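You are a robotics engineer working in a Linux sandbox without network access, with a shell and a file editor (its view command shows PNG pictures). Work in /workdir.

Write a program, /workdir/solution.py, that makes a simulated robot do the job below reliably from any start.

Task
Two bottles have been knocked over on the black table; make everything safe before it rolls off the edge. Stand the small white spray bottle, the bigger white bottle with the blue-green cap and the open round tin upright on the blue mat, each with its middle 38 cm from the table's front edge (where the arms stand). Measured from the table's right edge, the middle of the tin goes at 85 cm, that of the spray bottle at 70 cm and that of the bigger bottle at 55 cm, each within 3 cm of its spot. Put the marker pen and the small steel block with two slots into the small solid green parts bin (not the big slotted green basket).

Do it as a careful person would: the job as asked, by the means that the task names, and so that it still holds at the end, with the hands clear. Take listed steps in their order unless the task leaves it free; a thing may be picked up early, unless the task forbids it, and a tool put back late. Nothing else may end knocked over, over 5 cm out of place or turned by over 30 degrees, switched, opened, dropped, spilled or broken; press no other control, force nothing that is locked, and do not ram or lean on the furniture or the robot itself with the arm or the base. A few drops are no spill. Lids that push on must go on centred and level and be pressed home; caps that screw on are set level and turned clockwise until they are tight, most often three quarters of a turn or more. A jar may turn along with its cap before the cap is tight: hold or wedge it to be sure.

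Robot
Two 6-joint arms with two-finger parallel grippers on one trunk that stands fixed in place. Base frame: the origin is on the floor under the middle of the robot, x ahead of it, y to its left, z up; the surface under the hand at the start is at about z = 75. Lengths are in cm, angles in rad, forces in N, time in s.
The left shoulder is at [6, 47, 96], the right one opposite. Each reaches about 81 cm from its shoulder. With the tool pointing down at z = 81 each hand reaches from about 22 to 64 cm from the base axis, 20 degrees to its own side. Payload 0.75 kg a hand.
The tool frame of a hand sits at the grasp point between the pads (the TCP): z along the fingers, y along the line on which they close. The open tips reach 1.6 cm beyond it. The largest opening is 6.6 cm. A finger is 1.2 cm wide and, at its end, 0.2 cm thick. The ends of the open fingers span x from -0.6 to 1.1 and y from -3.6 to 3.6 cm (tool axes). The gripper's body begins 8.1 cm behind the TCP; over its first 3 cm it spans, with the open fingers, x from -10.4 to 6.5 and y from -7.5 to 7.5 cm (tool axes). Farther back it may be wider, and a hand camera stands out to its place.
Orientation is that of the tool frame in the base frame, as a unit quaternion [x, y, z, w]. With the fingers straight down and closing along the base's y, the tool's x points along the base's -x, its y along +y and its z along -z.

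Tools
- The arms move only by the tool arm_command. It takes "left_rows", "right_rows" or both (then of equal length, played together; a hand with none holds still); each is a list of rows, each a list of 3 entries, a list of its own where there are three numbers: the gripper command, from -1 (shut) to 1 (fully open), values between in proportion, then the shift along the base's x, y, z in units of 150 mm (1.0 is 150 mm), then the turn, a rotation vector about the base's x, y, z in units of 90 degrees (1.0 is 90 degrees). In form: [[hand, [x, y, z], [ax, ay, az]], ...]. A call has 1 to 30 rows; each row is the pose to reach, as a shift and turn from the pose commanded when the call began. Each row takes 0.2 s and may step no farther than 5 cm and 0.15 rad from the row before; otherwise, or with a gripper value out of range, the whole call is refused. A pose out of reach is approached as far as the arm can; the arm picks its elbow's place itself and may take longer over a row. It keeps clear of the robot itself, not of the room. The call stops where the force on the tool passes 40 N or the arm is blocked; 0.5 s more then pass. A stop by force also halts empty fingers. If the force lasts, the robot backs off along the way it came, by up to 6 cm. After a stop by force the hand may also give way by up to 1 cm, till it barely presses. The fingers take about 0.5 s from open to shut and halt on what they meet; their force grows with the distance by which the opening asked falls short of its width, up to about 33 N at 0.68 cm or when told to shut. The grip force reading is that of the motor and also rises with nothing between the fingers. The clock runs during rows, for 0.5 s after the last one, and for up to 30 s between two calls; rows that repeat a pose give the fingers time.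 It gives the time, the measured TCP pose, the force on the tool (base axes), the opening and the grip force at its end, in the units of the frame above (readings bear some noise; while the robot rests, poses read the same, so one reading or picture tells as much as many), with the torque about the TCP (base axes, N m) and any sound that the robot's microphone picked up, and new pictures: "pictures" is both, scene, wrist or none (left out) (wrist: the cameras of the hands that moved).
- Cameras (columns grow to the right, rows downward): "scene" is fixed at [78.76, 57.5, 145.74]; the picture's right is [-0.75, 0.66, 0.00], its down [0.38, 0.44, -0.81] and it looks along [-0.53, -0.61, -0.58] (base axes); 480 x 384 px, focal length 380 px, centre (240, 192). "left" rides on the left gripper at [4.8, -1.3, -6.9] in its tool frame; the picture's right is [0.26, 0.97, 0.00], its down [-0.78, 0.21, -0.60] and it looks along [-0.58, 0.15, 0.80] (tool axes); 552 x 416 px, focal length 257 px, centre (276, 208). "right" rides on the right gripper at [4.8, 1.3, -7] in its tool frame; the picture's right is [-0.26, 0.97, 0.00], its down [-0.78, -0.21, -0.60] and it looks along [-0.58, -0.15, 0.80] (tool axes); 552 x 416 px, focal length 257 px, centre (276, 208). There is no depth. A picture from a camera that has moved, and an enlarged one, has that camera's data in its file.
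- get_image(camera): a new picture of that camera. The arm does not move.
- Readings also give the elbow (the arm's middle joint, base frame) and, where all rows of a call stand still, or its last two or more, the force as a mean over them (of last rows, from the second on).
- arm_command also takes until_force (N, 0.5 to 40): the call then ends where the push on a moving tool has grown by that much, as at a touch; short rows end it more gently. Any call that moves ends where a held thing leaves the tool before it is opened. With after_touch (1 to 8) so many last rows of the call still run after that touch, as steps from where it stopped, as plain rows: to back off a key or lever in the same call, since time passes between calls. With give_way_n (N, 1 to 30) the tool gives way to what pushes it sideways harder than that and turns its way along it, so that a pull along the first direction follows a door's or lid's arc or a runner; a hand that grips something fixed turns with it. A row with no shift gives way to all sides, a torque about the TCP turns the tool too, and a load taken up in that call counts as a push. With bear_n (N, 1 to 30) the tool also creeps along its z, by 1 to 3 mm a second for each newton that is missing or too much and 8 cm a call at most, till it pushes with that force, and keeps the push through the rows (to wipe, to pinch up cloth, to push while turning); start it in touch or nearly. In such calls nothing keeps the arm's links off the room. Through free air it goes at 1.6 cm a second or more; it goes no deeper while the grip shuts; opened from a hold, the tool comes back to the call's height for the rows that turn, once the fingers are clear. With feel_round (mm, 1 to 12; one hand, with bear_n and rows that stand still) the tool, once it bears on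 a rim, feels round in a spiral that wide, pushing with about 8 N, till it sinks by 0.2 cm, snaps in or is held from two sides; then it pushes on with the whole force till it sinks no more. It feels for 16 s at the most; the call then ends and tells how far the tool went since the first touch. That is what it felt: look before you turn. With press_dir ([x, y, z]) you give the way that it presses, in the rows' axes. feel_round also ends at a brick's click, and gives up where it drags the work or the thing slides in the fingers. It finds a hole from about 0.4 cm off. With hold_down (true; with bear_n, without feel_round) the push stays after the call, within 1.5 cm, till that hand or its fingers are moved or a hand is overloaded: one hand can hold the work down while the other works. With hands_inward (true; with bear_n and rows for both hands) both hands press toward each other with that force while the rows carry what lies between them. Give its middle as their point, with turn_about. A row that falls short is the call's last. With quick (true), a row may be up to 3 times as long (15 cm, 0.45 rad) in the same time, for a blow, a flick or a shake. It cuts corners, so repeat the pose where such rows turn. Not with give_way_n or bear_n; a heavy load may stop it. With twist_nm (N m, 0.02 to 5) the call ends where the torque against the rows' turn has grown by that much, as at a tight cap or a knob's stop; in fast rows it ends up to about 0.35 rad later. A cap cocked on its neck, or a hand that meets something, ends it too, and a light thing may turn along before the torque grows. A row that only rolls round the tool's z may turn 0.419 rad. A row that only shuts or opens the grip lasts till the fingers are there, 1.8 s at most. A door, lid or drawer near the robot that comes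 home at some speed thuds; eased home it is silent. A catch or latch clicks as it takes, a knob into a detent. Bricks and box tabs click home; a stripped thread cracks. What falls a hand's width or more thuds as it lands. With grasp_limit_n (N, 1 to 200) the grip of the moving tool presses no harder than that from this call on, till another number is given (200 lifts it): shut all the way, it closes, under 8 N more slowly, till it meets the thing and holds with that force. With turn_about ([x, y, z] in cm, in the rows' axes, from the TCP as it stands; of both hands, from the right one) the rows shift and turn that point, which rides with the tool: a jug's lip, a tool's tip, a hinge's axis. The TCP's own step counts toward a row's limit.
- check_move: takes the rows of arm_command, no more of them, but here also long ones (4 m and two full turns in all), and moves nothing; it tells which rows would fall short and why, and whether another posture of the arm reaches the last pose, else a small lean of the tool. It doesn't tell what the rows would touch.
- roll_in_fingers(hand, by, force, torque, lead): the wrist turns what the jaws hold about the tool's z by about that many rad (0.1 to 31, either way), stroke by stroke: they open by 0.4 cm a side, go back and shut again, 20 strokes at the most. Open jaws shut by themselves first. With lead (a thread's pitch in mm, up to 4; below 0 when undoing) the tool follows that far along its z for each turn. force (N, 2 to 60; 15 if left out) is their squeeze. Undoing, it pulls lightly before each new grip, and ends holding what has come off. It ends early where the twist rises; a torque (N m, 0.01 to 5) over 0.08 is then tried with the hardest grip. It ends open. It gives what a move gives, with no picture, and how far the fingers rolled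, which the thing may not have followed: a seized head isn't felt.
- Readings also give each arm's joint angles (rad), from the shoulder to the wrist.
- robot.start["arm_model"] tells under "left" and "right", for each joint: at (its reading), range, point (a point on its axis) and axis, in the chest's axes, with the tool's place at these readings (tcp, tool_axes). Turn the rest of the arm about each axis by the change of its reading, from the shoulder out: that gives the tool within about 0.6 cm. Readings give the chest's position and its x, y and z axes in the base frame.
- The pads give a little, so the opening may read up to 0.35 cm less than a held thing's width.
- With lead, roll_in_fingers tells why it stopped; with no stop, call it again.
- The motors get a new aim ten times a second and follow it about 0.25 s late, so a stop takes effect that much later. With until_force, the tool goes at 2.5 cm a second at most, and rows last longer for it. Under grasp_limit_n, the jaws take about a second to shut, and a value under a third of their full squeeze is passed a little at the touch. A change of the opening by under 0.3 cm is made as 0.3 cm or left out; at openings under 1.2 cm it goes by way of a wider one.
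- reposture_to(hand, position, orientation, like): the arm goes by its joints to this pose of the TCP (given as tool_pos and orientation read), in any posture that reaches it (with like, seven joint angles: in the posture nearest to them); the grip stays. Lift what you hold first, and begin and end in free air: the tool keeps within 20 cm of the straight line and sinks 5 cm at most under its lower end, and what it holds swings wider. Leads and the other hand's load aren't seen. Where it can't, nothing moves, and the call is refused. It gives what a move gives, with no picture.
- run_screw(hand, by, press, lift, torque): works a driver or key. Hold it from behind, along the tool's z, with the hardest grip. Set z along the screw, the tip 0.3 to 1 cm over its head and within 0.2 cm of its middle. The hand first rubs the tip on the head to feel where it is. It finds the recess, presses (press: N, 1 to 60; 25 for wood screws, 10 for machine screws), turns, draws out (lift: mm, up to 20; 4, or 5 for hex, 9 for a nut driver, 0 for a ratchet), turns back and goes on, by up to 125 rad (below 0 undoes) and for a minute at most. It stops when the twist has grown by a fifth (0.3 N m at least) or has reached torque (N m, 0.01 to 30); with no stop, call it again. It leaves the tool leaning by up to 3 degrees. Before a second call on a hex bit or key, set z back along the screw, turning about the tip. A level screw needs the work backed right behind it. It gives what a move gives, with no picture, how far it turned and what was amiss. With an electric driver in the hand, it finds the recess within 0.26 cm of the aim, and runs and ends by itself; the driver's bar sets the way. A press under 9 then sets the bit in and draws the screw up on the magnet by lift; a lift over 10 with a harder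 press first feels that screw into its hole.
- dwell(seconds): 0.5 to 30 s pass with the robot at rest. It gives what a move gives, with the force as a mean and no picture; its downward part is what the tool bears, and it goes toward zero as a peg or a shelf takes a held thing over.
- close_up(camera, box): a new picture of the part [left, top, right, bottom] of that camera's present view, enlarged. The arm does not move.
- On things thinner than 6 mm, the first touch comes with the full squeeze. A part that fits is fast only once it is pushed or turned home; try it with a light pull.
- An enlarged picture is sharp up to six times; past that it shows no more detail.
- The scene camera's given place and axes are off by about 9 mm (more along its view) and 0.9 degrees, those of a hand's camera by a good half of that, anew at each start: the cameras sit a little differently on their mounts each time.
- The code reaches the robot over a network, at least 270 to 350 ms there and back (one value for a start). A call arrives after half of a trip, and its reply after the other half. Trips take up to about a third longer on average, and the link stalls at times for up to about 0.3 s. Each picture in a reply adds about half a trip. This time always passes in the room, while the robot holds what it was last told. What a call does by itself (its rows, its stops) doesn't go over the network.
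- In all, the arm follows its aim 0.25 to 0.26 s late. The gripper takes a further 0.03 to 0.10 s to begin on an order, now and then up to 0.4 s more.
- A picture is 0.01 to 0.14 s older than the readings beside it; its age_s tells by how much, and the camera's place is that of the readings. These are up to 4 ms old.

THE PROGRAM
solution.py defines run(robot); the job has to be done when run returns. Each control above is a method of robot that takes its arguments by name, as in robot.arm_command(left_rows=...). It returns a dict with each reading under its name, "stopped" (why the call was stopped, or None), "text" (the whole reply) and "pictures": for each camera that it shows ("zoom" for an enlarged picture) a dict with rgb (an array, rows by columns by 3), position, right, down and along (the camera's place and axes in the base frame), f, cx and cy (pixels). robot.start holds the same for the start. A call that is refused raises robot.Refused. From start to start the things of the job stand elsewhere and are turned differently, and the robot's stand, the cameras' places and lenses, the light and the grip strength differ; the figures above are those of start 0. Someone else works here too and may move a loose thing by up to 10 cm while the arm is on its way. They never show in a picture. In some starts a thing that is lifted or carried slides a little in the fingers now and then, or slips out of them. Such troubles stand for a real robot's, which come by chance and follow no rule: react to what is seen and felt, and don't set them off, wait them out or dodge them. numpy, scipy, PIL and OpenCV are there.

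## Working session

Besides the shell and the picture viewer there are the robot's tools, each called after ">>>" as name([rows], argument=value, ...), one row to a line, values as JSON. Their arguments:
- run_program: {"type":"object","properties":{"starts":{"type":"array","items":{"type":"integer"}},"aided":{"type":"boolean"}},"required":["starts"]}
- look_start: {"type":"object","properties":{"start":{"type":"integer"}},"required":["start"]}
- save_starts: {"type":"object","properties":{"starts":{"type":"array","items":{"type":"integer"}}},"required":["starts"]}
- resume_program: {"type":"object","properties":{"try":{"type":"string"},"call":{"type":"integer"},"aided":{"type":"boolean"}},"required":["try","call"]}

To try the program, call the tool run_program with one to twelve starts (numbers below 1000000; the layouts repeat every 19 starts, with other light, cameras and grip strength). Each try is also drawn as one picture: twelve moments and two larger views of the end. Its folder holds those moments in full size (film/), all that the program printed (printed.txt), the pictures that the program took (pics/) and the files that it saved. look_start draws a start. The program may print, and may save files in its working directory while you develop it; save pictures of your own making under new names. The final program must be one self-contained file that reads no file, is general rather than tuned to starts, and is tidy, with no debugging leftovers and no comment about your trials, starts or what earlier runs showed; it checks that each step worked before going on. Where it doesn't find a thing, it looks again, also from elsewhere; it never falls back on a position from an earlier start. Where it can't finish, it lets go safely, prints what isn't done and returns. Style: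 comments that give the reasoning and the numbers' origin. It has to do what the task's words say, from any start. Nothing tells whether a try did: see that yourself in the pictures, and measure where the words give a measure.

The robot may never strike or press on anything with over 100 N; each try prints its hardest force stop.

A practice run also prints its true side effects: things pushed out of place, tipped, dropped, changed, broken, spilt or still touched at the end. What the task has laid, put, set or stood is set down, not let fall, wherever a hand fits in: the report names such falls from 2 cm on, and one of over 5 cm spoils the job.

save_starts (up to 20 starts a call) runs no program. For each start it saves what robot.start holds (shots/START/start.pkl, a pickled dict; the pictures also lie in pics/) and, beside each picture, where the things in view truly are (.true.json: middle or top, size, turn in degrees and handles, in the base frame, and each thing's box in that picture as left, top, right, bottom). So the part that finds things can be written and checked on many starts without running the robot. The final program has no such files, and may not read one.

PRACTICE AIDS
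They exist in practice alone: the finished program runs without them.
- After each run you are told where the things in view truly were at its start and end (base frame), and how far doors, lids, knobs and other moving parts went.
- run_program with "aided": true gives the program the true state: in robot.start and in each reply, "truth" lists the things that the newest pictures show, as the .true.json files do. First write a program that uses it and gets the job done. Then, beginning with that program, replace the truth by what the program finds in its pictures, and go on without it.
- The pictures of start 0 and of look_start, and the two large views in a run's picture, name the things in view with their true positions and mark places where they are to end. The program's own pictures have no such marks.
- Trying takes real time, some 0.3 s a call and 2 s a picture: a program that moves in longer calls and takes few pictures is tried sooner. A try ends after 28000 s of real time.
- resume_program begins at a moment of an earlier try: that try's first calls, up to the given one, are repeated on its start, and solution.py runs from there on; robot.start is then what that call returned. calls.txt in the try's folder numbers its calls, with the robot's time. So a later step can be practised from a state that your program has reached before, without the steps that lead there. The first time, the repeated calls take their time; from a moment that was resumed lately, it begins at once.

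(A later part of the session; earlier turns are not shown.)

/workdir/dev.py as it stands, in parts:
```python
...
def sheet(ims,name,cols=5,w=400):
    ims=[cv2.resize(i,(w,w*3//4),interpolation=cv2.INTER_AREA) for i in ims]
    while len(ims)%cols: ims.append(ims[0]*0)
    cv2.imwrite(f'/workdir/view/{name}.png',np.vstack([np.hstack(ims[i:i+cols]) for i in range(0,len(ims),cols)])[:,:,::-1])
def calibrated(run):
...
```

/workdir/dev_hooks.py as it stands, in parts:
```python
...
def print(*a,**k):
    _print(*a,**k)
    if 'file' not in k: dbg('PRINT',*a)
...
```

```bash
cd /workdir && cat src/50_arm.py src/60_plan.py
```

```text
# ------------------------------------------------------------------------------ moving the arms
class Rig:
    """The robot and its newest readings."""

    def __init__(self, robot):
        self.robot, self.joints, self.gaps = robot, {}, {}
        self._note(robot.start)

    def _note(self, reply):
        for hand in HANDS:
            if f"{hand}_joint angles" in reply:
                self.joints[hand] = np.array(reply[f"{hand}_joint angles"])[JOINTS]
                self.gaps[hand] = reply[f"{hand}_finger_gap"]

    def call(self, control, **arguments):
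        try:
            reply = getattr(self.robot, control)(**arguments)
        except self.robot.Refused as refusal:
            raise Mishap(f"{control} was refused: {refusal}") from refusal
        self._note(reply)
        return reply

    def views(self, reply):
        return [View(picture, "scene" if name == "zoom" else name, dict(self.joints), dict(self.gaps))
                for name, picture in reply["pictures"].items()]


class Arm:
    """Moves one arm along joint paths, commanding ahead of them by what sag and friction take."""

    ROW_TIME = 0.2

    def __init__(self, rig, hand, model):
        self.rig, self.hand, self.model = rig, hand, model
        self.goal = self.q  # where the joints are meant to be
        self.aim = None  # what they were last told; None if the robot has changed that by itself
        self.way = np.ones(6)  # each joint's last direction
        self.learnt = {1: np.zeros(6), -1: np.zeros(6)}  # additions to the lead, by direction
        self.opening = OPEN

    @property
    def q(self):
        return self.rig.joints[self.hand]

    @property
    def gap(self):
        return self.rig.gaps[self.hand]

    @property
    def pose(self):
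        return self.model.true_tool(self.q)

    def miss(self):
        """How far the TCP is from where it is meant to be."""
        return self.pose[:3, 3] - self.model.true_tool(self.goal)[:3, 3]

    def _lead(self, q):
        """Command less resting angle, as measured on this arm; the shoulder's grows with its load."""
        reach = self.model.reach(q)
        up = np.array([3, 6 - 0.22 * reach, 1, 3, 5, 5]) / 1000 + self.learnt[1]
        down = np.array([-3, -0.85 * reach, -15, -3, -5, -4]) / 1000 + self.learnt[-1]
        return np.where(self.way > 0, up, down)

    def _anchor(self):
        """Rows count from the last command, so make that known by commanding the present pose."""
        self.goal = self.q
        aim = self.goal + self._lead(self.goal)
        pose = self.model.tool(aim)
        self.rig.call("reposture_to", hand=self.hand, position=pose[:3, 3].tolist(),
                      orientation=Rotation.from_matrix(pose[:3, :3]).as_quat().tolist(),
                      like=np.insert(aim, 2, 0).tolist())
        self.aim = aim

    def _play(self, aims, **options):
        """Send joint aims as rows; a stop ends in a Mishap."""
        for first in range(0, len(aims), 30):
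            origin, batch = self.model.tool(self.aim), aims[first:first + 30]
            rows = [[2 * self.opening / OPEN - 1, ((pose[:3, 3] - origin[:3, 3]) / 15).tolist(),
                     (turn_between(origin, pose) / (np.pi / 2)).tolist()] for pose in self.model.tool(np.array(batch))]
            reply = self.rig.call("arm_command", **{f"{self.hand}_rows": rows}, **options)
            self.aim = batch[-1]
            if reply["stopped"]:
                self.aim = None
                raise Mishap(f"the {self.hand} arm stopped: {reply['stopped']}")

    def follow(self, path, speed):
        """Drive along a joint path, with no part of the hand much faster than `speed`."""
        if self.aim is None:
            self._anchor()
        path = np.vstack([self.goal, path])
        tools = self.model.tool(path)
        turns = Rotation.from_matrix(tools[1:, :3, :3] @ np.swapaxes(tools[:-1, :3, :3], 1, 2)).magnitude()
        # Rows needed for each piece, by its length, its turn and its fastest joint.
        needs = np.maximum.reduce([length(np.diff(tools[:, :3, 3], axis=0)) / (speed * self.ROW_TIME),
                                   turns / min(0.12, 0.012 * speed), np.abs(np.diff(path, axis=0)).max(1) / 0.12])
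        marks = np.append(0, np.cumsum(needs + 1e-9))
        stops = np.linspace(0, marks[-1], int(np.ceil(marks[-1])) + 1)[1:]
        aims, turned_at = [], self.goal
        for q in np.column_stack([np.interp(stops, marks, joint) for joint in path.T]):
            # A joint counts as reversed only once it has to go back by a noticeable angle.
            reverses = (q - turned_at) * self.way < -0.002
            self.way = np.where(reverses, -self.way, self.way)
            turned_at = np.where((q - turned_at) * self.way > 0, q, turned_at)
            aims.append(q + self._lead(q))
        self.goal = path[-1]
        self._play(self._in_rows(aims))

    def _in_rows(self, aims):
        """Halve the steps that a change of lead has made longer than a row may be."""
        rows = [self.aim]
        for aim in aims:
            before, after = self.model.tool(rows[-1]), self.model.tool(aim)
            if length(after[:3, 3] - before[:3, 3]) > 4.8 or length(turn_between(before, after)) > 0.145:
                rows.append((rows[-1] + aim) / 2)
            rows.append(aim)
        return rows[1:]

    def straight(self, pose, speed=6.0):
        """Move the tool to a pose along a straight line."""
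        start = self.model.true_tool(self.q if self.aim is None else self.goal)
        shares = np.linspace(0, 1, int(length(pose[:3, 3] - start[:3, 3])) + 2)[1:, None]
        turns = Rotation.from_rotvec(shares * turn_between(start, pose)).as_matrix()
        path = self.model.motors(frame(turns @ start[:3, :3], start[:3, 3] + shares * (pose - start)[:3, 3]))
        if self.model.room(path).min() < -0.15 or np.abs(np.diff(np.vstack([self.q, path]), axis=0)).max() > 0.6:
            raise Mishap(f"a straight move is out of the {self.hand} arm's range")
        self.follow(path, speed)

    def settle(self, tolerance=0.2, limit=1.5):
        """Take out what is left of the error; one beyond `limit` means that something is in the way."""
        for _ in range(3):
            if length(self.miss()) > limit:
                raise Mishap(f"the {self.hand} hand is {length(self.miss()):.1f} cm off its way")
            if length(self.miss()) < tolerance:
                return
            error = self.goal - self.q
            for way in (1, -1):
                self.learnt[way] = np.clip(self.learnt[way] + 0.7 * error * (self.way == way), -0.02, 0.02)
            self.way = np.where(error * self.way * self.model.LEVERS < -0.2, -self.way, self.way)
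            self._play(self._in_rows([self.goal + self._lead(self.goal)]))

    def grip(self, opening, force=200):
        """Set the fingers and give them time to get there."""
        if self.aim is None:
            self._anchor()
        self.opening = opening
        self._play([self.aim] * 2, grasp_limit_n=force)


# ----------------------------------------------------------------------------------- planning
BACK = 9.0  # the hand looks at a thing from this far back, and withdraws as far after letting go
PALM_POINTS = np.concatenate([skin(solid, 2.0) for solid in PALM])


@functools.lru_cache
def finger_points(gap):
    wedges, roots = fingers(gap)[::2], fingers(gap)[1::2]
    return np.concatenate([skin(solid, 0.9)[::2] for solid in wedges]
                          + [solid.reshape(-1, 3) for solid in wedges + roots])


def backed(pose, by):
    """Tool poses drawn back along the fingers."""
    return shifted(pose, -by * pose[..., :3, 2])


def clearance(points, solids):
    """Least distance from the solids for each set of points (..., n, 3)."""
    least = np.full(points.shape[:-2], 99.0)
    low, high = points.min(-2), points.max(-2)
    for solid in solids:
        near = solid.distance((low + high) / 2) < length(high - low) / 2 + 3
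        least[near] = np.minimum(least[near], solid.distance(points[near]).min(-1))
    return least


def over_table(points):
    return points[..., 2].min(-1) - TABLE_Z


def tightness(room, least, wanted):
    """A cost that starts where there is less room than wanted and bars less than the least."""
    return np.where(room < least, np.inf, 3 * np.clip((wanted - room) / (wanted - least), 0, 1) ** 2)


@dataclass
class Plan:
    hand: str
    grasp: np.ndarray  # the tool in the thing's frame
    opening: float
    pick: np.ndarray  # tool poses
    place: np.ndarray
    cost: float
    stopover: np.ndarray = None  # the thing's next pose, unless it goes straight to its goal


class Planner:
    """Chooses hand, grasp and way so that nothing but the thing itself is touched."""

    PICK_LIFT = 3.5
    EASY, HARD = 4.0, 7.0  # costs up to which a move is taken at once, and from which room is made first

    def __init__(self, arms, things):
        self.arms, self.things = arms, things
        self.fixed = [solid_around(PLATE)]
        self.table = None  # its front, right and left edge

    def obstacles(self, *but):
        """All that is in the way; what lies in the bin is not, as the next thing is laid on it."""
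        known = [thing for thing in self.things.values()
                 if thing.pose is not None and not (thing.placed and thing.spot is None)]
        return self.fixed + [solid for thing in known if thing not in but for solid in thing.solids()]

    @staticmethod
    def place_lift(into_bin):
        return BIN.height + 2.0 if into_bin else 3.0

    @staticmethod
    def alike(shape, pose):
        """Poses in which a thing fills the same room; lying ones keep their x about downward."""
        if pose[2, 2] > 0.7:
            spins = np.arange(0, 360, 15 if shape.round else 180)
        else:
            spins = np.array([-20, -10, 0, 10, 20])
        poses = pose @ frame(turn_z(np.radians(spins)), np.zeros(3))
        return poses, 0.04 * np.abs(spins) * (pose[2, 2] <= 0.7)

    def goals(self, thing):
        """The poses that would complete a thing's task."""
        shape = thing.shape
        if thing.spot is not None:
            return [shape.resting("upright", *thing.spot)]
        # Only lengthwise does the pen fit in, and only crosswise does the hand fit round the block.
        bin_ = self.things[BIN].pose
        yaw = np.arctan2(bin_[1, 0], bin_[0, 0])
        if shape is PEN:
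            layouts = [(0.0, along, turn) for along in (-0.4,) for turn in (-np.pi / 2, np.pi / 2)]
        else:
            layouts = [(0.0, along, 0.0) for along in (-1.2, -0.4, 0.4)]
        return [shifted(shape.resting(shape.stances[0], *carry(bin_, np.array([[x, y, 0]]))[0, :2], yaw + turn),
                        BIN_FLOOR * UP) for x, y, turn in layouts]

    def pose_costs(self, model, poses, gap, lift, solids, own):
        """Joint angles and cost of tool poses at a thing that rests on the table or in the bin."""
        stations = np.stack([poses, backed(poses, BACK), shifted(poses, lift * UP)])
        q = model.motors(stations)
        # A large swing of a wrist joint on so short a way means passing a straight wrist.
        cost = tightness(model.room(q).min(0), 0.03, 0.25) + tightness(-np.abs(q - q[0]).max((0, 2)), -1.0, -0.5)
        fit = np.isfinite(cost)
        if fit.any():
            stations = stations[:, fit]
            tips, palm = carry(stations[0], finger_points(gap)), carry(stations, PALM_POINTS)
            elbow, wrist, _, _ = model.chain(q[0, fit])
            forearm = clearance(np.linspace(elbow, wrist, 8, axis=1), solids) - LINK_RADIUS
            cost[fit] += (tightness(over_table(tips), 0.1, 0.2) + tightness(clearance(tips, solids), 0.15, 0.9)
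                          + tightness(np.minimum(over_table(palm[0]), forearm), 0.8, 2.0)
                          + tightness(clearance(palm, solids).min(0), 0.6, 2.0)
                          + tightness(clearance(palm[0], own), 0.7, 1.6))
        return q[0], cost

    def pick_costs(self, model, thing, pose, grasps, solids):
        """Tool poses, joint angles, opening and cost for each way to come at the thing and each grasp."""
        shape = thing.shape
        turns, extra = self.alike(shape, pose)
        picks = turns[:, None] @ grasps
        own = Thing(shape, pose).solids()
        # A centimetre of play on each side is the rule, and half of it will do in a tight place.
        openings = np.minimum(shape.width + np.array([2.2, 1.1]), OPEN)
        q, costs = zip(*[self.pose_costs(model, picks.reshape(-1, 4, 4), opening, self.PICK_LIFT, solids, own)
                         for opening in openings])
        costs = (np.array(costs) + [[0.0], [1.5]]).reshape(2, *picks.shape[:2]) + extra[:, None]
        return picks, q[0].reshape(*picks.shape[:2], 6), openings[costs.argmin(0)], costs.min(0)

    def place_costs(self, model, thing, targets, grasps, solids, into_bin):
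        """Tool poses, joint angles and cost for each target pose and each grasp."""
        shape, found = thing.shape, []
        for target in targets:
            turns, extra = self.alike(shape, target)
            places = turns[:, None] @ grasps
            q, cost = self.pose_costs(model, places.reshape(-1, 4, 4), self.release_gap(shape, into_bin),
                                      self.place_lift(into_bin), solids, Thing(shape, target).solids())
            raised = carry(shifted(target, np.outer([1, 3, 5], UP)), shape.points)
            cost = cost.reshape(places.shape[:2]) + extra[:, None] + tightness(clearance(raised, solids).min(), 0.2, 1.0)
            found.append((places, q.reshape(*cost.shape, 6), cost))
        return [np.concatenate(each) for each in zip(*found)]

    @staticmethod
    def release_gap(shape, into_bin):
        return min(shape.width + (0.8 if into_bin else 2.2), OPEN)

    def direct(self, thing, pose, targets, into_bin, hands=HANDS, ignore=()):
        """The best single move of a thing from this pose to one of the targets, or None."""
        solids, plans = self.obstacles(thing, *ignore), []
        for hand in hands:
            model = self.arms[hand].model
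            grasps, grasp_cost = thing.shape.grasps
            picks, pick_q, openings, pick_cost = self.pick_costs(model, thing, pose, grasps, solids)
            usable = np.flatnonzero(np.isfinite(pick_cost).any(0))
            if not len(usable):
                continue
            places, place_q, place_cost = self.place_costs(model, thing, targets, grasps[usable], solids, into_bin)
            swing = np.abs(pick_q[:, None, usable] - place_q).sum(-1)
            total = (pick_cost + grasp_cost)[:, None, usable] + place_cost + 0.25 * swing
            a, b, g = np.unravel_index(total.argmin(), total.shape)
            if np.isfinite(total[a, b, g]):
                plans.append(Plan(hand, grasps[usable[g]], openings[a, usable[g]], picks[a, usable[g]],
                                  places[b, g], total[a, b, g]))
        return min(plans, key=lambda plan: plan.cost, default=None)

    def onward(self, arm, thing, grasp, wish):
        """Where to set down a held thing: as wished (None for its goal), else at any free place."""
        choices = [([wish], False)] if wish is not None else []
        if wish is None and (thing.spot is not None or self.things[BIN].pose is not None):
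            choices = [(self.goals(thing), thing.spot is None)]
        for targets, into_bin in itertools.chain(choices, (([pose], False) for pose in self.stopovers(thing))):
            places, q, cost = self.place_costs(arm.model, thing, targets, grasp[None], self.obstacles(thing), into_bin)
            best = (cost + 0.5 * np.abs(q - arm.q).sum(-1)).argmin()
            if np.isfinite(cost[best, 0]):
                return places[best, 0], into_bin
        raise Mishap(f"there is no place to set the {thing.shape.name} down")

    def free_spots(self, thing, keep_off=()):
        """Places to put a thing down for a while, the roomiest within both hands' reach first."""
        front, right, left = self.table
        spots = np.array([(x, y, TABLE_Z + 3) for x in np.arange(max(front + 8, 26), 50, 3)
                          for y in np.arange(right + 12, left - 12, 3)])
        room = np.min([solid.distance(spots) for solid in self.obstacles(thing)], 0)
        for other in [each.spot for each in self.things.values() if each.spot is not None] + list(keep_off):
            room = np.minimum(room, length(spots[:, :2] - other) - 5)
        reach = np.max([length(spots[:, :2] - arm.model.shoulder[:2]) for arm in self.arms.values()], 0)
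        cost = tightness(room, 5.0, 11.0) + 0.2 * np.maximum(reach - 52, 0) + 0.01 * length(spots - thing.pose[:3, 3])
        chosen = []
        for index in np.argsort(cost)[:np.isfinite(cost).sum()]:
            if all(length(spots[index, :2] - other) > 5 for other in chosen):
                chosen.append(spots[index, :2])
        return chosen[:6]

    def stopovers(self, thing, keep_off=()):
        """Poses for a thing on those places."""
        shape = thing.shape
        for spot, stance in itertools.product(self.free_spots(thing, keep_off), shape.stances):
            for quarter in range(1 if shape.round and stance == "upright" else 4):
                yield shape.resting(stance, *spot, quarter * np.pi / 2)

    def staged(self, thing, keep_off=(), ignore=()):
        """A move to a free place from which one more move reaches the goal, or None."""
        goals, best = self.goals(thing), None
        for stopover in self.stopovers(thing, keep_off):
            first = self.direct(thing, thing.pose, [stopover], False, ignore=ignore)
            second = first and self.direct(thing, stopover, goals, thing.spot is None, ignore=ignore)
            if second and (best is None or first.cost + second.cost < best.cost):
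                best = replace(first, cost=first.cost + second.cost, stopover=stopover)
            if best and best.cost < self.EASY:
                break
        return best

    def to_goal(self, thing, ignore=()):
        """The next move of a thing toward its goal, or None."""
        plan = self.direct(thing, thing.pose, self.goals(thing), thing.spot is None, ignore=ignore)
        if plan is None or plan.cost > self.EASY:
            detour = self.staged(thing, ignore=ignore)
            if detour and (plan is None or detour.cost + 1.5 < plan.cost):
                return detour
        return plan

    def next_move(self, thing):
        """The thing to move now and how: this one, or another that has to go first; or None."""
        ends = [thing.pose[:2, 3], self.goals(thing)[0][:2, 3]]
        others = [other for other in self.things.values() if other is not thing and other.shape is not BIN
                  and other.pose is not None and length(other.pose[:2, 3] - ends).min() < 18]
        plan = self.to_goal(thing)
        for other in sorted(others, key=lambda other: other.placed):
            if self._blocks(other, thing, plan) or self._would_trap(thing, other):
                # The pen and the block keep their turn, so they are only put aside.
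                aside = other.spot is None or other.placed
                away = self.staged(other, keep_off=ends) if aside else self.to_goal(other)
                if away:
                    return other, away
        return plan and (thing, plan)

    def _blocks(self, other, thing, plan):
        """Whether a thing would be much easier to move with the other one out of the way."""
        if plan and (plan.cost < self.HARD or other.placed) or other.placed and other.spot is None:
            return False
        eased = self.to_goal(thing, ignore=[other])
        return bool(eased) and (plan is None or eased.cost + 3 < plan.cost)

    def _would_trap(self, thing, other):
        """Whether the thing, once on its spot, would stand in the way of fetching the other one."""
        if thing.spot is None or other.placed or other.spot is not None or length(other.pose[:2, 3] - thing.spot) > 18:
            return False
        now, thing.pose = thing.pose, self.goals(thing)[0]
        trapped = self._blocks(thing, other, self.to_goal(other))
        thing.pose = now
        return trapped

    def route(self, model, start, end, gap, held=None, load=None):
        """The lowest way between two postures that clears everything; `load` is in the tool's frame."""
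        solids = self.obstacles(held)
        body = np.concatenate([finger_points(gap), PALM_POINTS] + ([] if load is None else [load]))
        heights = over_table(carry(model.true_tool(np.array([start, end])), body))
        tried = []
        for level, roll_span in itertools.product((0, 6, 9, 11.5, 15, 20, 25, 32), ((0, 1), (0.5, 1), (0, 0.5))):
            # Leaning the shoulder back lifts the hand in any posture.
            first, last = [q - [0, max(level - height, 0) / model.reach(q), 0, 0, 0, 0]
                           for q, height in zip((start, end), heights)]
            legs = [np.linspace(a, b, int(np.abs(b - a) @ model.LEVERS / 2) + 2)
                    for a, b in ((start, first), (first, last), (last, end))]
            # The bracket sticks out far, so it may help to roll the hand early or late.
            legs[1][:, 5] = np.interp(np.linspace(0, 1, len(legs[1])), roll_span, (start[5], end[5]))
            path = np.concatenate(legs)
            elbow, wrist, tool, _ = model.chain(path + model.slack(path))
            points = carry(tool, body)
            room = np.minimum.reduce([clearance(points, solids), over_table(points),
                                      clearance(np.linspace(elbow, wrist, 8, axis=1), solids) - LINK_RADIUS])
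            # The arm lags and cuts corners, so it keeps 2.5 cm away, except where it starts and ends.
            gone = np.append(0, np.cumsum(np.abs(np.diff(path, axis=0)) @ model.LEVERS))
            needed = np.minimum.reduce([room[0] + 0.05 * gone, room[-1] + 0.05 * (gone[-1] - gone),
                                        np.full(len(path), 2.7)]) - 0.2
            if (room >= needed).all():
                return path
            tried.append(((room - needed).min(), room.min() - min(room[0], room[-1], 0.8), path))
        _, spare, path = max(tried, key=lambda each: each[0])
        if spare < -0.3:
            raise Mishap("there is no free way for the arm")
        return path
```

```bash
cd /workdir && cat src/70_eyes.py src/80_job.py dev_hooks.py dev.py build.py
```

```text
class Eyes:
    def __init__(self, rig, calibration, things):
        self.rig, self.calibration, self.things = rig, calibration, things
        self.overview = rig.views(rig.robot.start)
        self.overview = next(view for view in self.overview if view.camera == "scene")

    def _placed(self, reply):
        views = self.rig.views(reply)
        for view in views:
            self.calibration.place(view)
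        return views

    def wrist(self, hand, tag="survey"):
        TAG[0] = tag
        return self._placed(self.rig.call("get_image", camera=hand))

    def scene(self, middle, width, tag="zoom"):
        """An enlarged picture of `width` cm around a point, from the fixed camera."""
        TAG[0] = tag
        view = self.overview
        size = np.array(view.rgb.shape[1::-1])
        half = size / 2 * np.clip(width * view.f / view.depth(middle) / size[0], 0.2, 1)
        centre = np.clip(view.project(middle), half, size - half)
        box = [int(edge) for edge in (*(centre - half), *(centre + half))]
        return self._placed(self.rig.call("close_up", camera="scene", box=box))
# ------------------------------------------------------------------------------------ the job
FROM_FRONT = 38.0
FROM_RIGHT = {SPRAY: 70.0, REFILL: 55.0, TIN: 85.0}
ORDER = (SPRAY, REFILL, TIN, PEN, BLOCK)
# Poses of the right hand for looking over the table: x, y, z, heading, tilt and roll in degrees.
# They work every joint, which the calibration needs. The first is also where an idle arm waits.
SURVEY = [(26, -62, 108, 0, -12, 0), (22, -24, 110, 10, -6, 0), (24, -6, 110, 20, 0, 0),
          (42, -8, 108, 45, 20, 135), (50, -8, 102, 75, 45, 110), (44, -46, 108, 0, 10, 160),
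          (50, -25, 102, -10, 45, -110), (40, -30, 112, 25, 10, -70)]


class Job:
    def __init__(self, robot):
        self.rig = Rig(robot)
        self.calibration = Calibration(robot.start)
        self.arms = {hand: Arm(self.rig, hand, self.calibration.arms[hand]) for hand in HANDS}
        self.things = {shape: Thing(shape) for shape in ORDER + (BIN,)}
        self.planner = Planner(self.arms, self.things)
        self.eyes = Eyes(self.rig, self.calibration, self.things)
        self.active = None  # the arm that is out over the table
        self.held = None

    def run(self):
        self.survey()
        for _ in range(20):
            waiting = [self.things[shape] for shape in ORDER if not self.things[shape].placed]
            if not waiting:
                break
            try:
                step = self.planner.next_move(waiting[0])
                if not step:
                    break
                self.move(*step)
            except Mishap as mishap:
                print(mishap)
                self.recover()
        self.park()

    # ---- getting about
    def survey_posture(self, arm, index):
        x, y, z, *angles = SURVEY[index]
        mirror = MIRROR[arm.hand]
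        return arm.model.motors(frame(tool_attitude(*np.radians(angles) * [mirror, 1, mirror]), [x, mirror * y, z]))

    def travel(self, arm, posture, load=None):
        if self.active not in (None, arm):
            self.park()
        self.active = arm
        path = self.planner.route(arm.model, arm.q, posture, max(arm.gap, arm.opening), self.held, load)
        arm.follow(path, 12.0 if self.held else 18.0)

    def park(self):
        if self.active:
            self.travel(self.active, self.survey_posture(self.active, 0))
            self.active = None

    def survey(self):
        views = self.rig.views(self.rig.robot.start)
        self.active = self.arms["left"]
        for hand in ("right", "left"):
            for index in range(len(SURVEY)):
                self.travel(self.arms[hand], self.survey_posture(self.arms[hand], index))
                views += self.eyes.wrist(hand)
        self.park()
        for y in (-36, 0, 36):
            views += self.eyes.scene(np.array([40, y, TABLE_Z + 3]), 62)
        self.calibration.fit(views)
        self.planner.table = front, right, _ = self.eyes.table_edges(views)
        for shape, distance in FROM_RIGHT.items():
            self.things[shape].spot = np.array([front + FROM_FRONT, right + distance])
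        self.eyes.find(list(self.things.values()), views)
        self.planner.fixed += self.eyes.clutter(views)

    # ---- one move
    def move(self, thing, plan):
        arm = self.arms[plan.hand]
        if self.fetch(arm, thing, plan):
            self.deliver(arm, thing, plan)

    def fetch(self, arm, thing, plan):
        """Grip and lift a thing; False if it is no longer where the plan has it."""
        planned = thing.pose
        self.travel(arm, arm.model.motors(backed(plan.pick, BACK)))
        arm.grip(plan.opening)
        arm.settle()
        self.eyes.update(self.eyes.wrist(arm.hand, "pre"))
        if thing.pose is None or length(thing.pose[:3, 3] - planned[:3, 3]) > 0.8:
            return False
        pick = thing.pose @ np.linalg.inv(planned) @ plan.pick
        for back in (3.5, 0.0):
            arm.straight(backed(pick, back))
            arm.settle()
            self.eyes.wrist(arm.hand, "near" if back else "at")
        arm.grip(0.0)
        if abs(arm.gap - thing.shape.width) > 0.6:
            raise Mishap(f"the fingers closed to {arm.gap:.1f} cm on the {thing.shape.name}")
        self.held, thing.placed = thing, False
        arm.straight(shifted(pick, Planner.PICK_LIFT * UP))
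        self.eyes.wrist(arm.hand, "lifted")
        return True

    def deliver(self, arm, thing, plan):
        """Carry the held thing over its place, check how it hangs, set it down and look at it."""
        shape, grasp, place = thing.shape, plan.grasp, plan.place
        into_bin = plan.stopover is None and thing.spot is None
        above = shifted(place, Planner.place_lift(into_bin) * UP)
        self.travel(arm, arm.model.motors(above), carry(np.linalg.inv(grasp), shape.points))
        arm.settle()
        self.eyes.wrist(arm.hand, "above")
        self.eyes.scene(above[:3, 3], 40, "above")
        self.lower(arm, place, 2.5 if into_bin and shape is BLOCK else 0.7)
        thing.pose = arm.pose @ np.linalg.inv(grasp)
        arm.grip(Planner.release_gap(shape, into_bin))
        self.held = None
        arm.straight(backed(arm.pose, BACK))
        self.eyes.update(self.eyes.wrist(arm.hand, "post"))
        thing.placed = plan.stopover is None

    def lower(self, arm, place, doubt):
        """Go down in steps, from `doubt` above the place, till the hand lags: the thing then rests."""
        arm.straight(shifted(place, doubt * UP))
        free = arm.miss()[2]
        # The arm is the softer the farther it reaches; one step gives a few newtons at any reach.
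        step = 0.009 * arm.model.reach(arm.q)
        for height in np.arange(doubt - step, -2.0, -step):
            arm.straight(shifted(place, height * UP))
            if arm.miss()[2] - free > 0.9 * step:
                arm.straight(shifted(place, (height + 0.7 * step) * UP))
                return
        raise Mishap("the thing met no support")

    def recover(self):
        arm = self.active
        arm.grip(min(arm.gap + 1.5, OPEN))
        self.held = None
        arm.straight(backed(arm.pose, BACK))
        self.eyes.update(self.eyes.wrist(arm.hand, "recover") + self.eyes.scene(np.array([40, 0, 78.]), 90, "recover"))


def run(robot):
    Job(robot).run()

# ======================================================================= development hooks
import pickle as _pickle, time as _time, traceback as _tb
TAG=['survey']; _LOG=[]; _OUT=open('dbg.txt','w'); _TRUTH={}; _JOB=[None]; _CLOCK=[0]
np.set_printoptions(precision=2,suppress=True,linewidth=220)
def dbg(*a): print(f'{_CLOCK[0]:6.1f}',*a,file=_OUT,flush=True)
def _keep(r):
    t=r.get('truth')
    if t:
        for e in (t['things'] if isinstance(t,dict) and 'things' in t else t):
            if isinstance(e,dict) and ('size' in e or e['name'] not in _TRUTH or 'size' not in _TRUTH[e['name']]): _TRUTH[e['name']]=e
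_call=Rig.call
def _c(self,control,**k):
    r=_call(self,control,**k); _CLOCK[0]=r.get('clock',_CLOCK[0]); _keep(r); j=_JOB[0]
    if r.get('stopped'): dbg('STOPPED',r['stopped'])
    if 'thud' in r.get('text','') or 'sound' in r: dbg('SOUND',r.get('sound'),[l for l in r['text'].splitlines() if 'thud' in l])
    e={a:b for a,b in r.items() if a!='text'}
    if r.get('pictures'):
        e['belief']={sh.name:(t.pose,t.placed) for sh,t in j.things.items()}; e['held']=j.held and j.held.shape.name; e['grasp']=getattr(j,'grasp',None); e['current']=getattr(j,'current',None)
    _LOG.append((TAG[0] if r.get('pictures') else control,e)); return r
Rig.call=_c
_play=Arm._play
def _p(self,aims,**k):
    try: _play(self,aims,**k)
    finally:
        r=_LOG[-1][1]; r['aim']=self.aim; r['way']=self.way.copy(); r['hand']=self.hand
        dbg('   ',self.hand[0],len(aims),'miss',self.miss(),'gap',self.gap,'F',r.get(self.hand+'_force'),'lead',None if self.aim is None else np.round((self.aim-self.q)*1e3).astype(int),''.join('+' if w>0 else '-' for w in self.way))
Arm._play=_p
_move=Job.move
def _m(self,thing,plan):
    self.grasp=plan.grasp; self.current=thing.shape.name
    dbg('MOVE',thing.shape.name,thing.pose[:3,3],thing.stance(),plan.hand,'cost %.1f t%.0f open %.1f'%(plan.cost,np.degrees(np.arccos(-plan.grasp[2,2])),plan.opening),'stop',None if plan.stopover is None else plan.stopover[:3,3]); _move(self,thing,plan)
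Job.move=_m
_lower=Job.lower
def _l(self,arm,place,*a):
    dbg('LOWER'); r=_lower(self,arm,place,*a); dbg('TOUCH at',(arm.pose-place)[:3,3]); return r
Job.lower=_l
_print=print
def print(*a,**k):
    _print(*a,**k)
    if 'file' not in k: dbg('PRINT',*a)
NAMES={SPRAY:'white spray bottle',REFILL:'refill bottle',TIN:'cream tin',PEN:'marker pen',BLOCK:'gauge block',BIN:'green spare bin'}
def true_pose(shape,t):
    e=t.get(NAMES[shape])
    if e is None: return None
    c=np.array(e['centre']); yaw=np.radians(e['yaw'])
    if shape is PEN: return shape.resting('lying',*c[:2],yaw)
    if shape in(SPRAY,REFILL) and e['tilt']>45:
        top=np.array(t['spray button' if shape is SPRAY else 'refill cap']['centre']); d=top-c; d[2]=0; d/=length(d)
        m=c+d*(1.5 if shape is SPRAY else .2); return shape.resting('lying',*m[:2],np.arctan2(d[1],d[0]))
    return shape.resting('upright',*c[:2],yaw)
if AIDED:
    def _mat(): return np.array(_TRUTH['blue mat']['top'][:2])
    Eyes.table_edges=lambda s,v:(_mat()[0]-41,_mat()[1]-66,_mat()[1]+66)
    Eyes.clutter=lambda s,v:[solid_around(cuboid(_mat()[0]+np.array([-15,-8]),_mat()[1]+np.array([-43,-35]),(75,81))),solid_around(cuboid(_mat()[0]+np.array([-5,30]),_mat()[1]+np.array([29,55]),(75,86)))]
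    def _u(s,*a):
        for sh,t in s.things.items():
            p=true_pose(sh,_TRUTH)
            if sh.round and p[2,2]>.7: p=sh.resting('upright',*p[:2,3])
            if t.pose is not None and length(p[:3,3]-t.pose[:3,3])>.5: dbg('MOVED',sh.name,t.pose[:3,3],p[:3,3],_TRUTH[NAMES[sh]]['tilt'])
            t.pose=p
    Eyes.find=Eyes.update=_u
def run(robot):
    _LOG.append(('start',robot.start)); _keep(robot.start); _JOB[0]=j=Job(robot); t=_time.process_time()
    try: j.run()
    except Exception: dbg(_tb.format_exc()); raise
    finally:
        dbg('END cpu',_time.process_time()-t); _pickle.dump(_LOG,open('log.pkl','wb')); _pickle.dump(j.calibration.values,open('values.pkl','wb'))
import sys,pickle,time,glob,os,json
for _f in sorted(glob.glob('/workdir/src/*.py')): exec(compile(open(_f).read(),_f,'exec'))
np.set_printoptions(precision=2,suppress=True,linewidth=200)
from dev_common import truth,start
def load(path):
    L=pickle.load(open(path,'rb')); V=[]; q={}; g={}; st=L[0][1]
    for tag,r in L:
        for h in HANDS:
            if h+'_joint angles' in r: q[h]=np.array(r[h+'_joint angles'])[JOINTS]; g[h]=r[h+'_finger_gap']
        for k,p in r.get('pictures',{}).items():
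            v=View(p,'scene' if k=='zoom' else k,dict(q),dict(g)); v.tag=tag; V.append(v)
    return st,V
def sheet(ims,name,cols=5,w=400):
    ims=[cv2.resize(i,(w,w*3//4),interpolation=cv2.INTER_AREA) for i in ims]
    while len(ims)%cols: ims.append(ims[0]*0)
    cv2.imwrite(f'/workdir/view/{name}.png',np.vstack([np.hstack(ims[i:i+cols]) for i in range(0,len(ims),cols)])[:,:,::-1])
def calibrated(run):
    f=f'/workdir/runs/{run}/cal2.pkl'
    st,V=load(f'/workdir/runs/{run}/log.pkl'); C=Calibration(st)
    S=[v for v in V if v.tag in('start','survey','zoom')]
    if os.path.exists(f): C.values,P=pickle.load(open(f,'rb'))
    else:
        C.fit(S); P=[v.pose for v in S]; pickle.dump((C.values,P),open(f,'wb'))
    for v in V: C.place(v)
    for v,p in zip(S,P): v.pose=p
    return st,V,C
def alltruth(s):
    t={}
    for k in (s%19+19,s%19): t.update(truth(k))
    return t
def crop(v,c,half,size=160):
    c=np.array(c,float); d=v.depth(c)
    if d<3: return None
    p=v.project(c); k=half*v.f/d*2/size
    if not sample(v.free,p[None])[0]: return None
    M=np.array([[k,0,p[0]-k*size/2],[0,k,p[1]-k*size/2]])
    return cv2.warpAffine(v.rgb,M,(size,size),flags=cv2.INTER_CUBIC|cv2.WARP_INVERSE_MAP)
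import sys,glob
s=''.join(open(f).read() for f in sorted(glob.glob('/workdir/src/*.py')))
mode=sys.argv[1]
if mode!='final': s+=f'\nAIDED={mode=="aided"}\n'+open('/workdir/dev_hooks.py').read()
open('/workdir/solution.py','w').write(s); compile(s,'solution.py','exec')
```

```bash
cd /workdir && cat > t7.py <<'E'
from dev import *
st,V,C=calibrated(sys.argv[1])
print([(i,v.tag,v.camera) for i,v in enumerate(V)])
S=[v for v in V if v.tag in('start','survey','zoom')]
sheet([v.rgb for v in S],'s',5,380)
sheet([v.rgb for v in V if v not in S],'s2',7,280)
E
python t7.py 009_start3; cat t5.py; cat dev_common.py
```

```text
[(0, 'start', 'scene'), (1, 'start', 'right'), (2, 'start', 'left'), (3, 'survey', 'right'), (4, 'survey', 'right'), (5, 'survey', 'right'), (6, 'survey', 'right'), (7, 'survey', 'right'), (8, 'survey', 'right'), (9, 'survey', 'right'), (10, 'survey', 'right'), (11, 'survey', 'left'), (12, 'survey', 'left'), (13, 'survey', 'left'), (14, 'survey', 'left'), (15, 'survey', 'left'), (16, 'survey', 'left'), (17, 'survey', 'left'), (18, 'survey', 'left'), (19, 'zoom', 'scene'), (20, 'zoom', 'scene'), (21, 'zoom', 'scene'), (22, 'pre', 'left'), (23, 'near', 'left'), (24, 'at', 'left'), (25, 'lifted', 'left'), (26, 'above', 'left'), (27, 'above', 'scene'), (28, 'post', 'left'), (29, 'pre', 'left'), (30, 'near', 'left'), (31, 'at', 'left'), (32, 'lifted', 'left'), (33, 'above', 'left'), (34, 'above', 'scene'), (35, 'post', 'left'), (36, 'pre', 'left'), (37, 'near', 'left'), (38, 'at', 'left'), (39, 'lifted', 'left'), (40, 'above', 'left'), (41, 'above', 'scene'), (42, 'post', 'left'), (43, 'pre', 'right'), (44, 'near', 'right'), (45, 'at', 'right'), (46, 'lifted', 'right'), (47, 'above', 'right'), (48, 'above', 'scene'), (49, 'post', 'right'), (50, 'pre', 'right'),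 (51, 'near', 'right'), (52, 'at', 'right'), (53, 'lifted', 'right'), (54, 'above', 'right'), (55, 'above', 'scene'), (56, 'post', 'right')]
import pickle,sys,glob,numpy as np
N=['white spray bottle','refill bottle','cream tin','marker pen','gauge block','green spare bin']
for d in sys.argv[1:]:
    L=pickle.load(open(d+'/log.pkl','rb')); last={}; print(d); clock=0
    for tag,r in L:
        clock=r.get('clock',clock)
        if not r.get('pictures'): continue
        for e in r.get('truth',[]):
            if e['name'] in N and 'size' in e:
                c=np.array(e['centre']); n=e['name']; cur=r.get('current') or ''
                mine=cur and cur.split()[-1] in n and (('spray' in n)==('spray' in cur))
                if n in last and np.linalg.norm(c-last[n][0])>.45 and not(mine and tag in('lifted','above','post')): print('  ',clock,tag,'cur',cur,'|',n,last[n][0],last[n][1:],'->',c,e['yaw'],e['tilt'])
                last[n]=(c,e['yaw'],e['tilt'],clock)
import json,pickle,numpy as np
def truth(s):
    th={}
    for c in ['scene','left','right']:
        for t in json.load(open(f'/workdir/shots/{s}/pics/000_{c}.true.json'))['things']:
            if t['name'] not in th or 'size' in t: th[t['name']]=t
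    return th
def start(s):
    return pickle.load(open(f'/workdir/shots/{s}/start.pkl','rb'))
```

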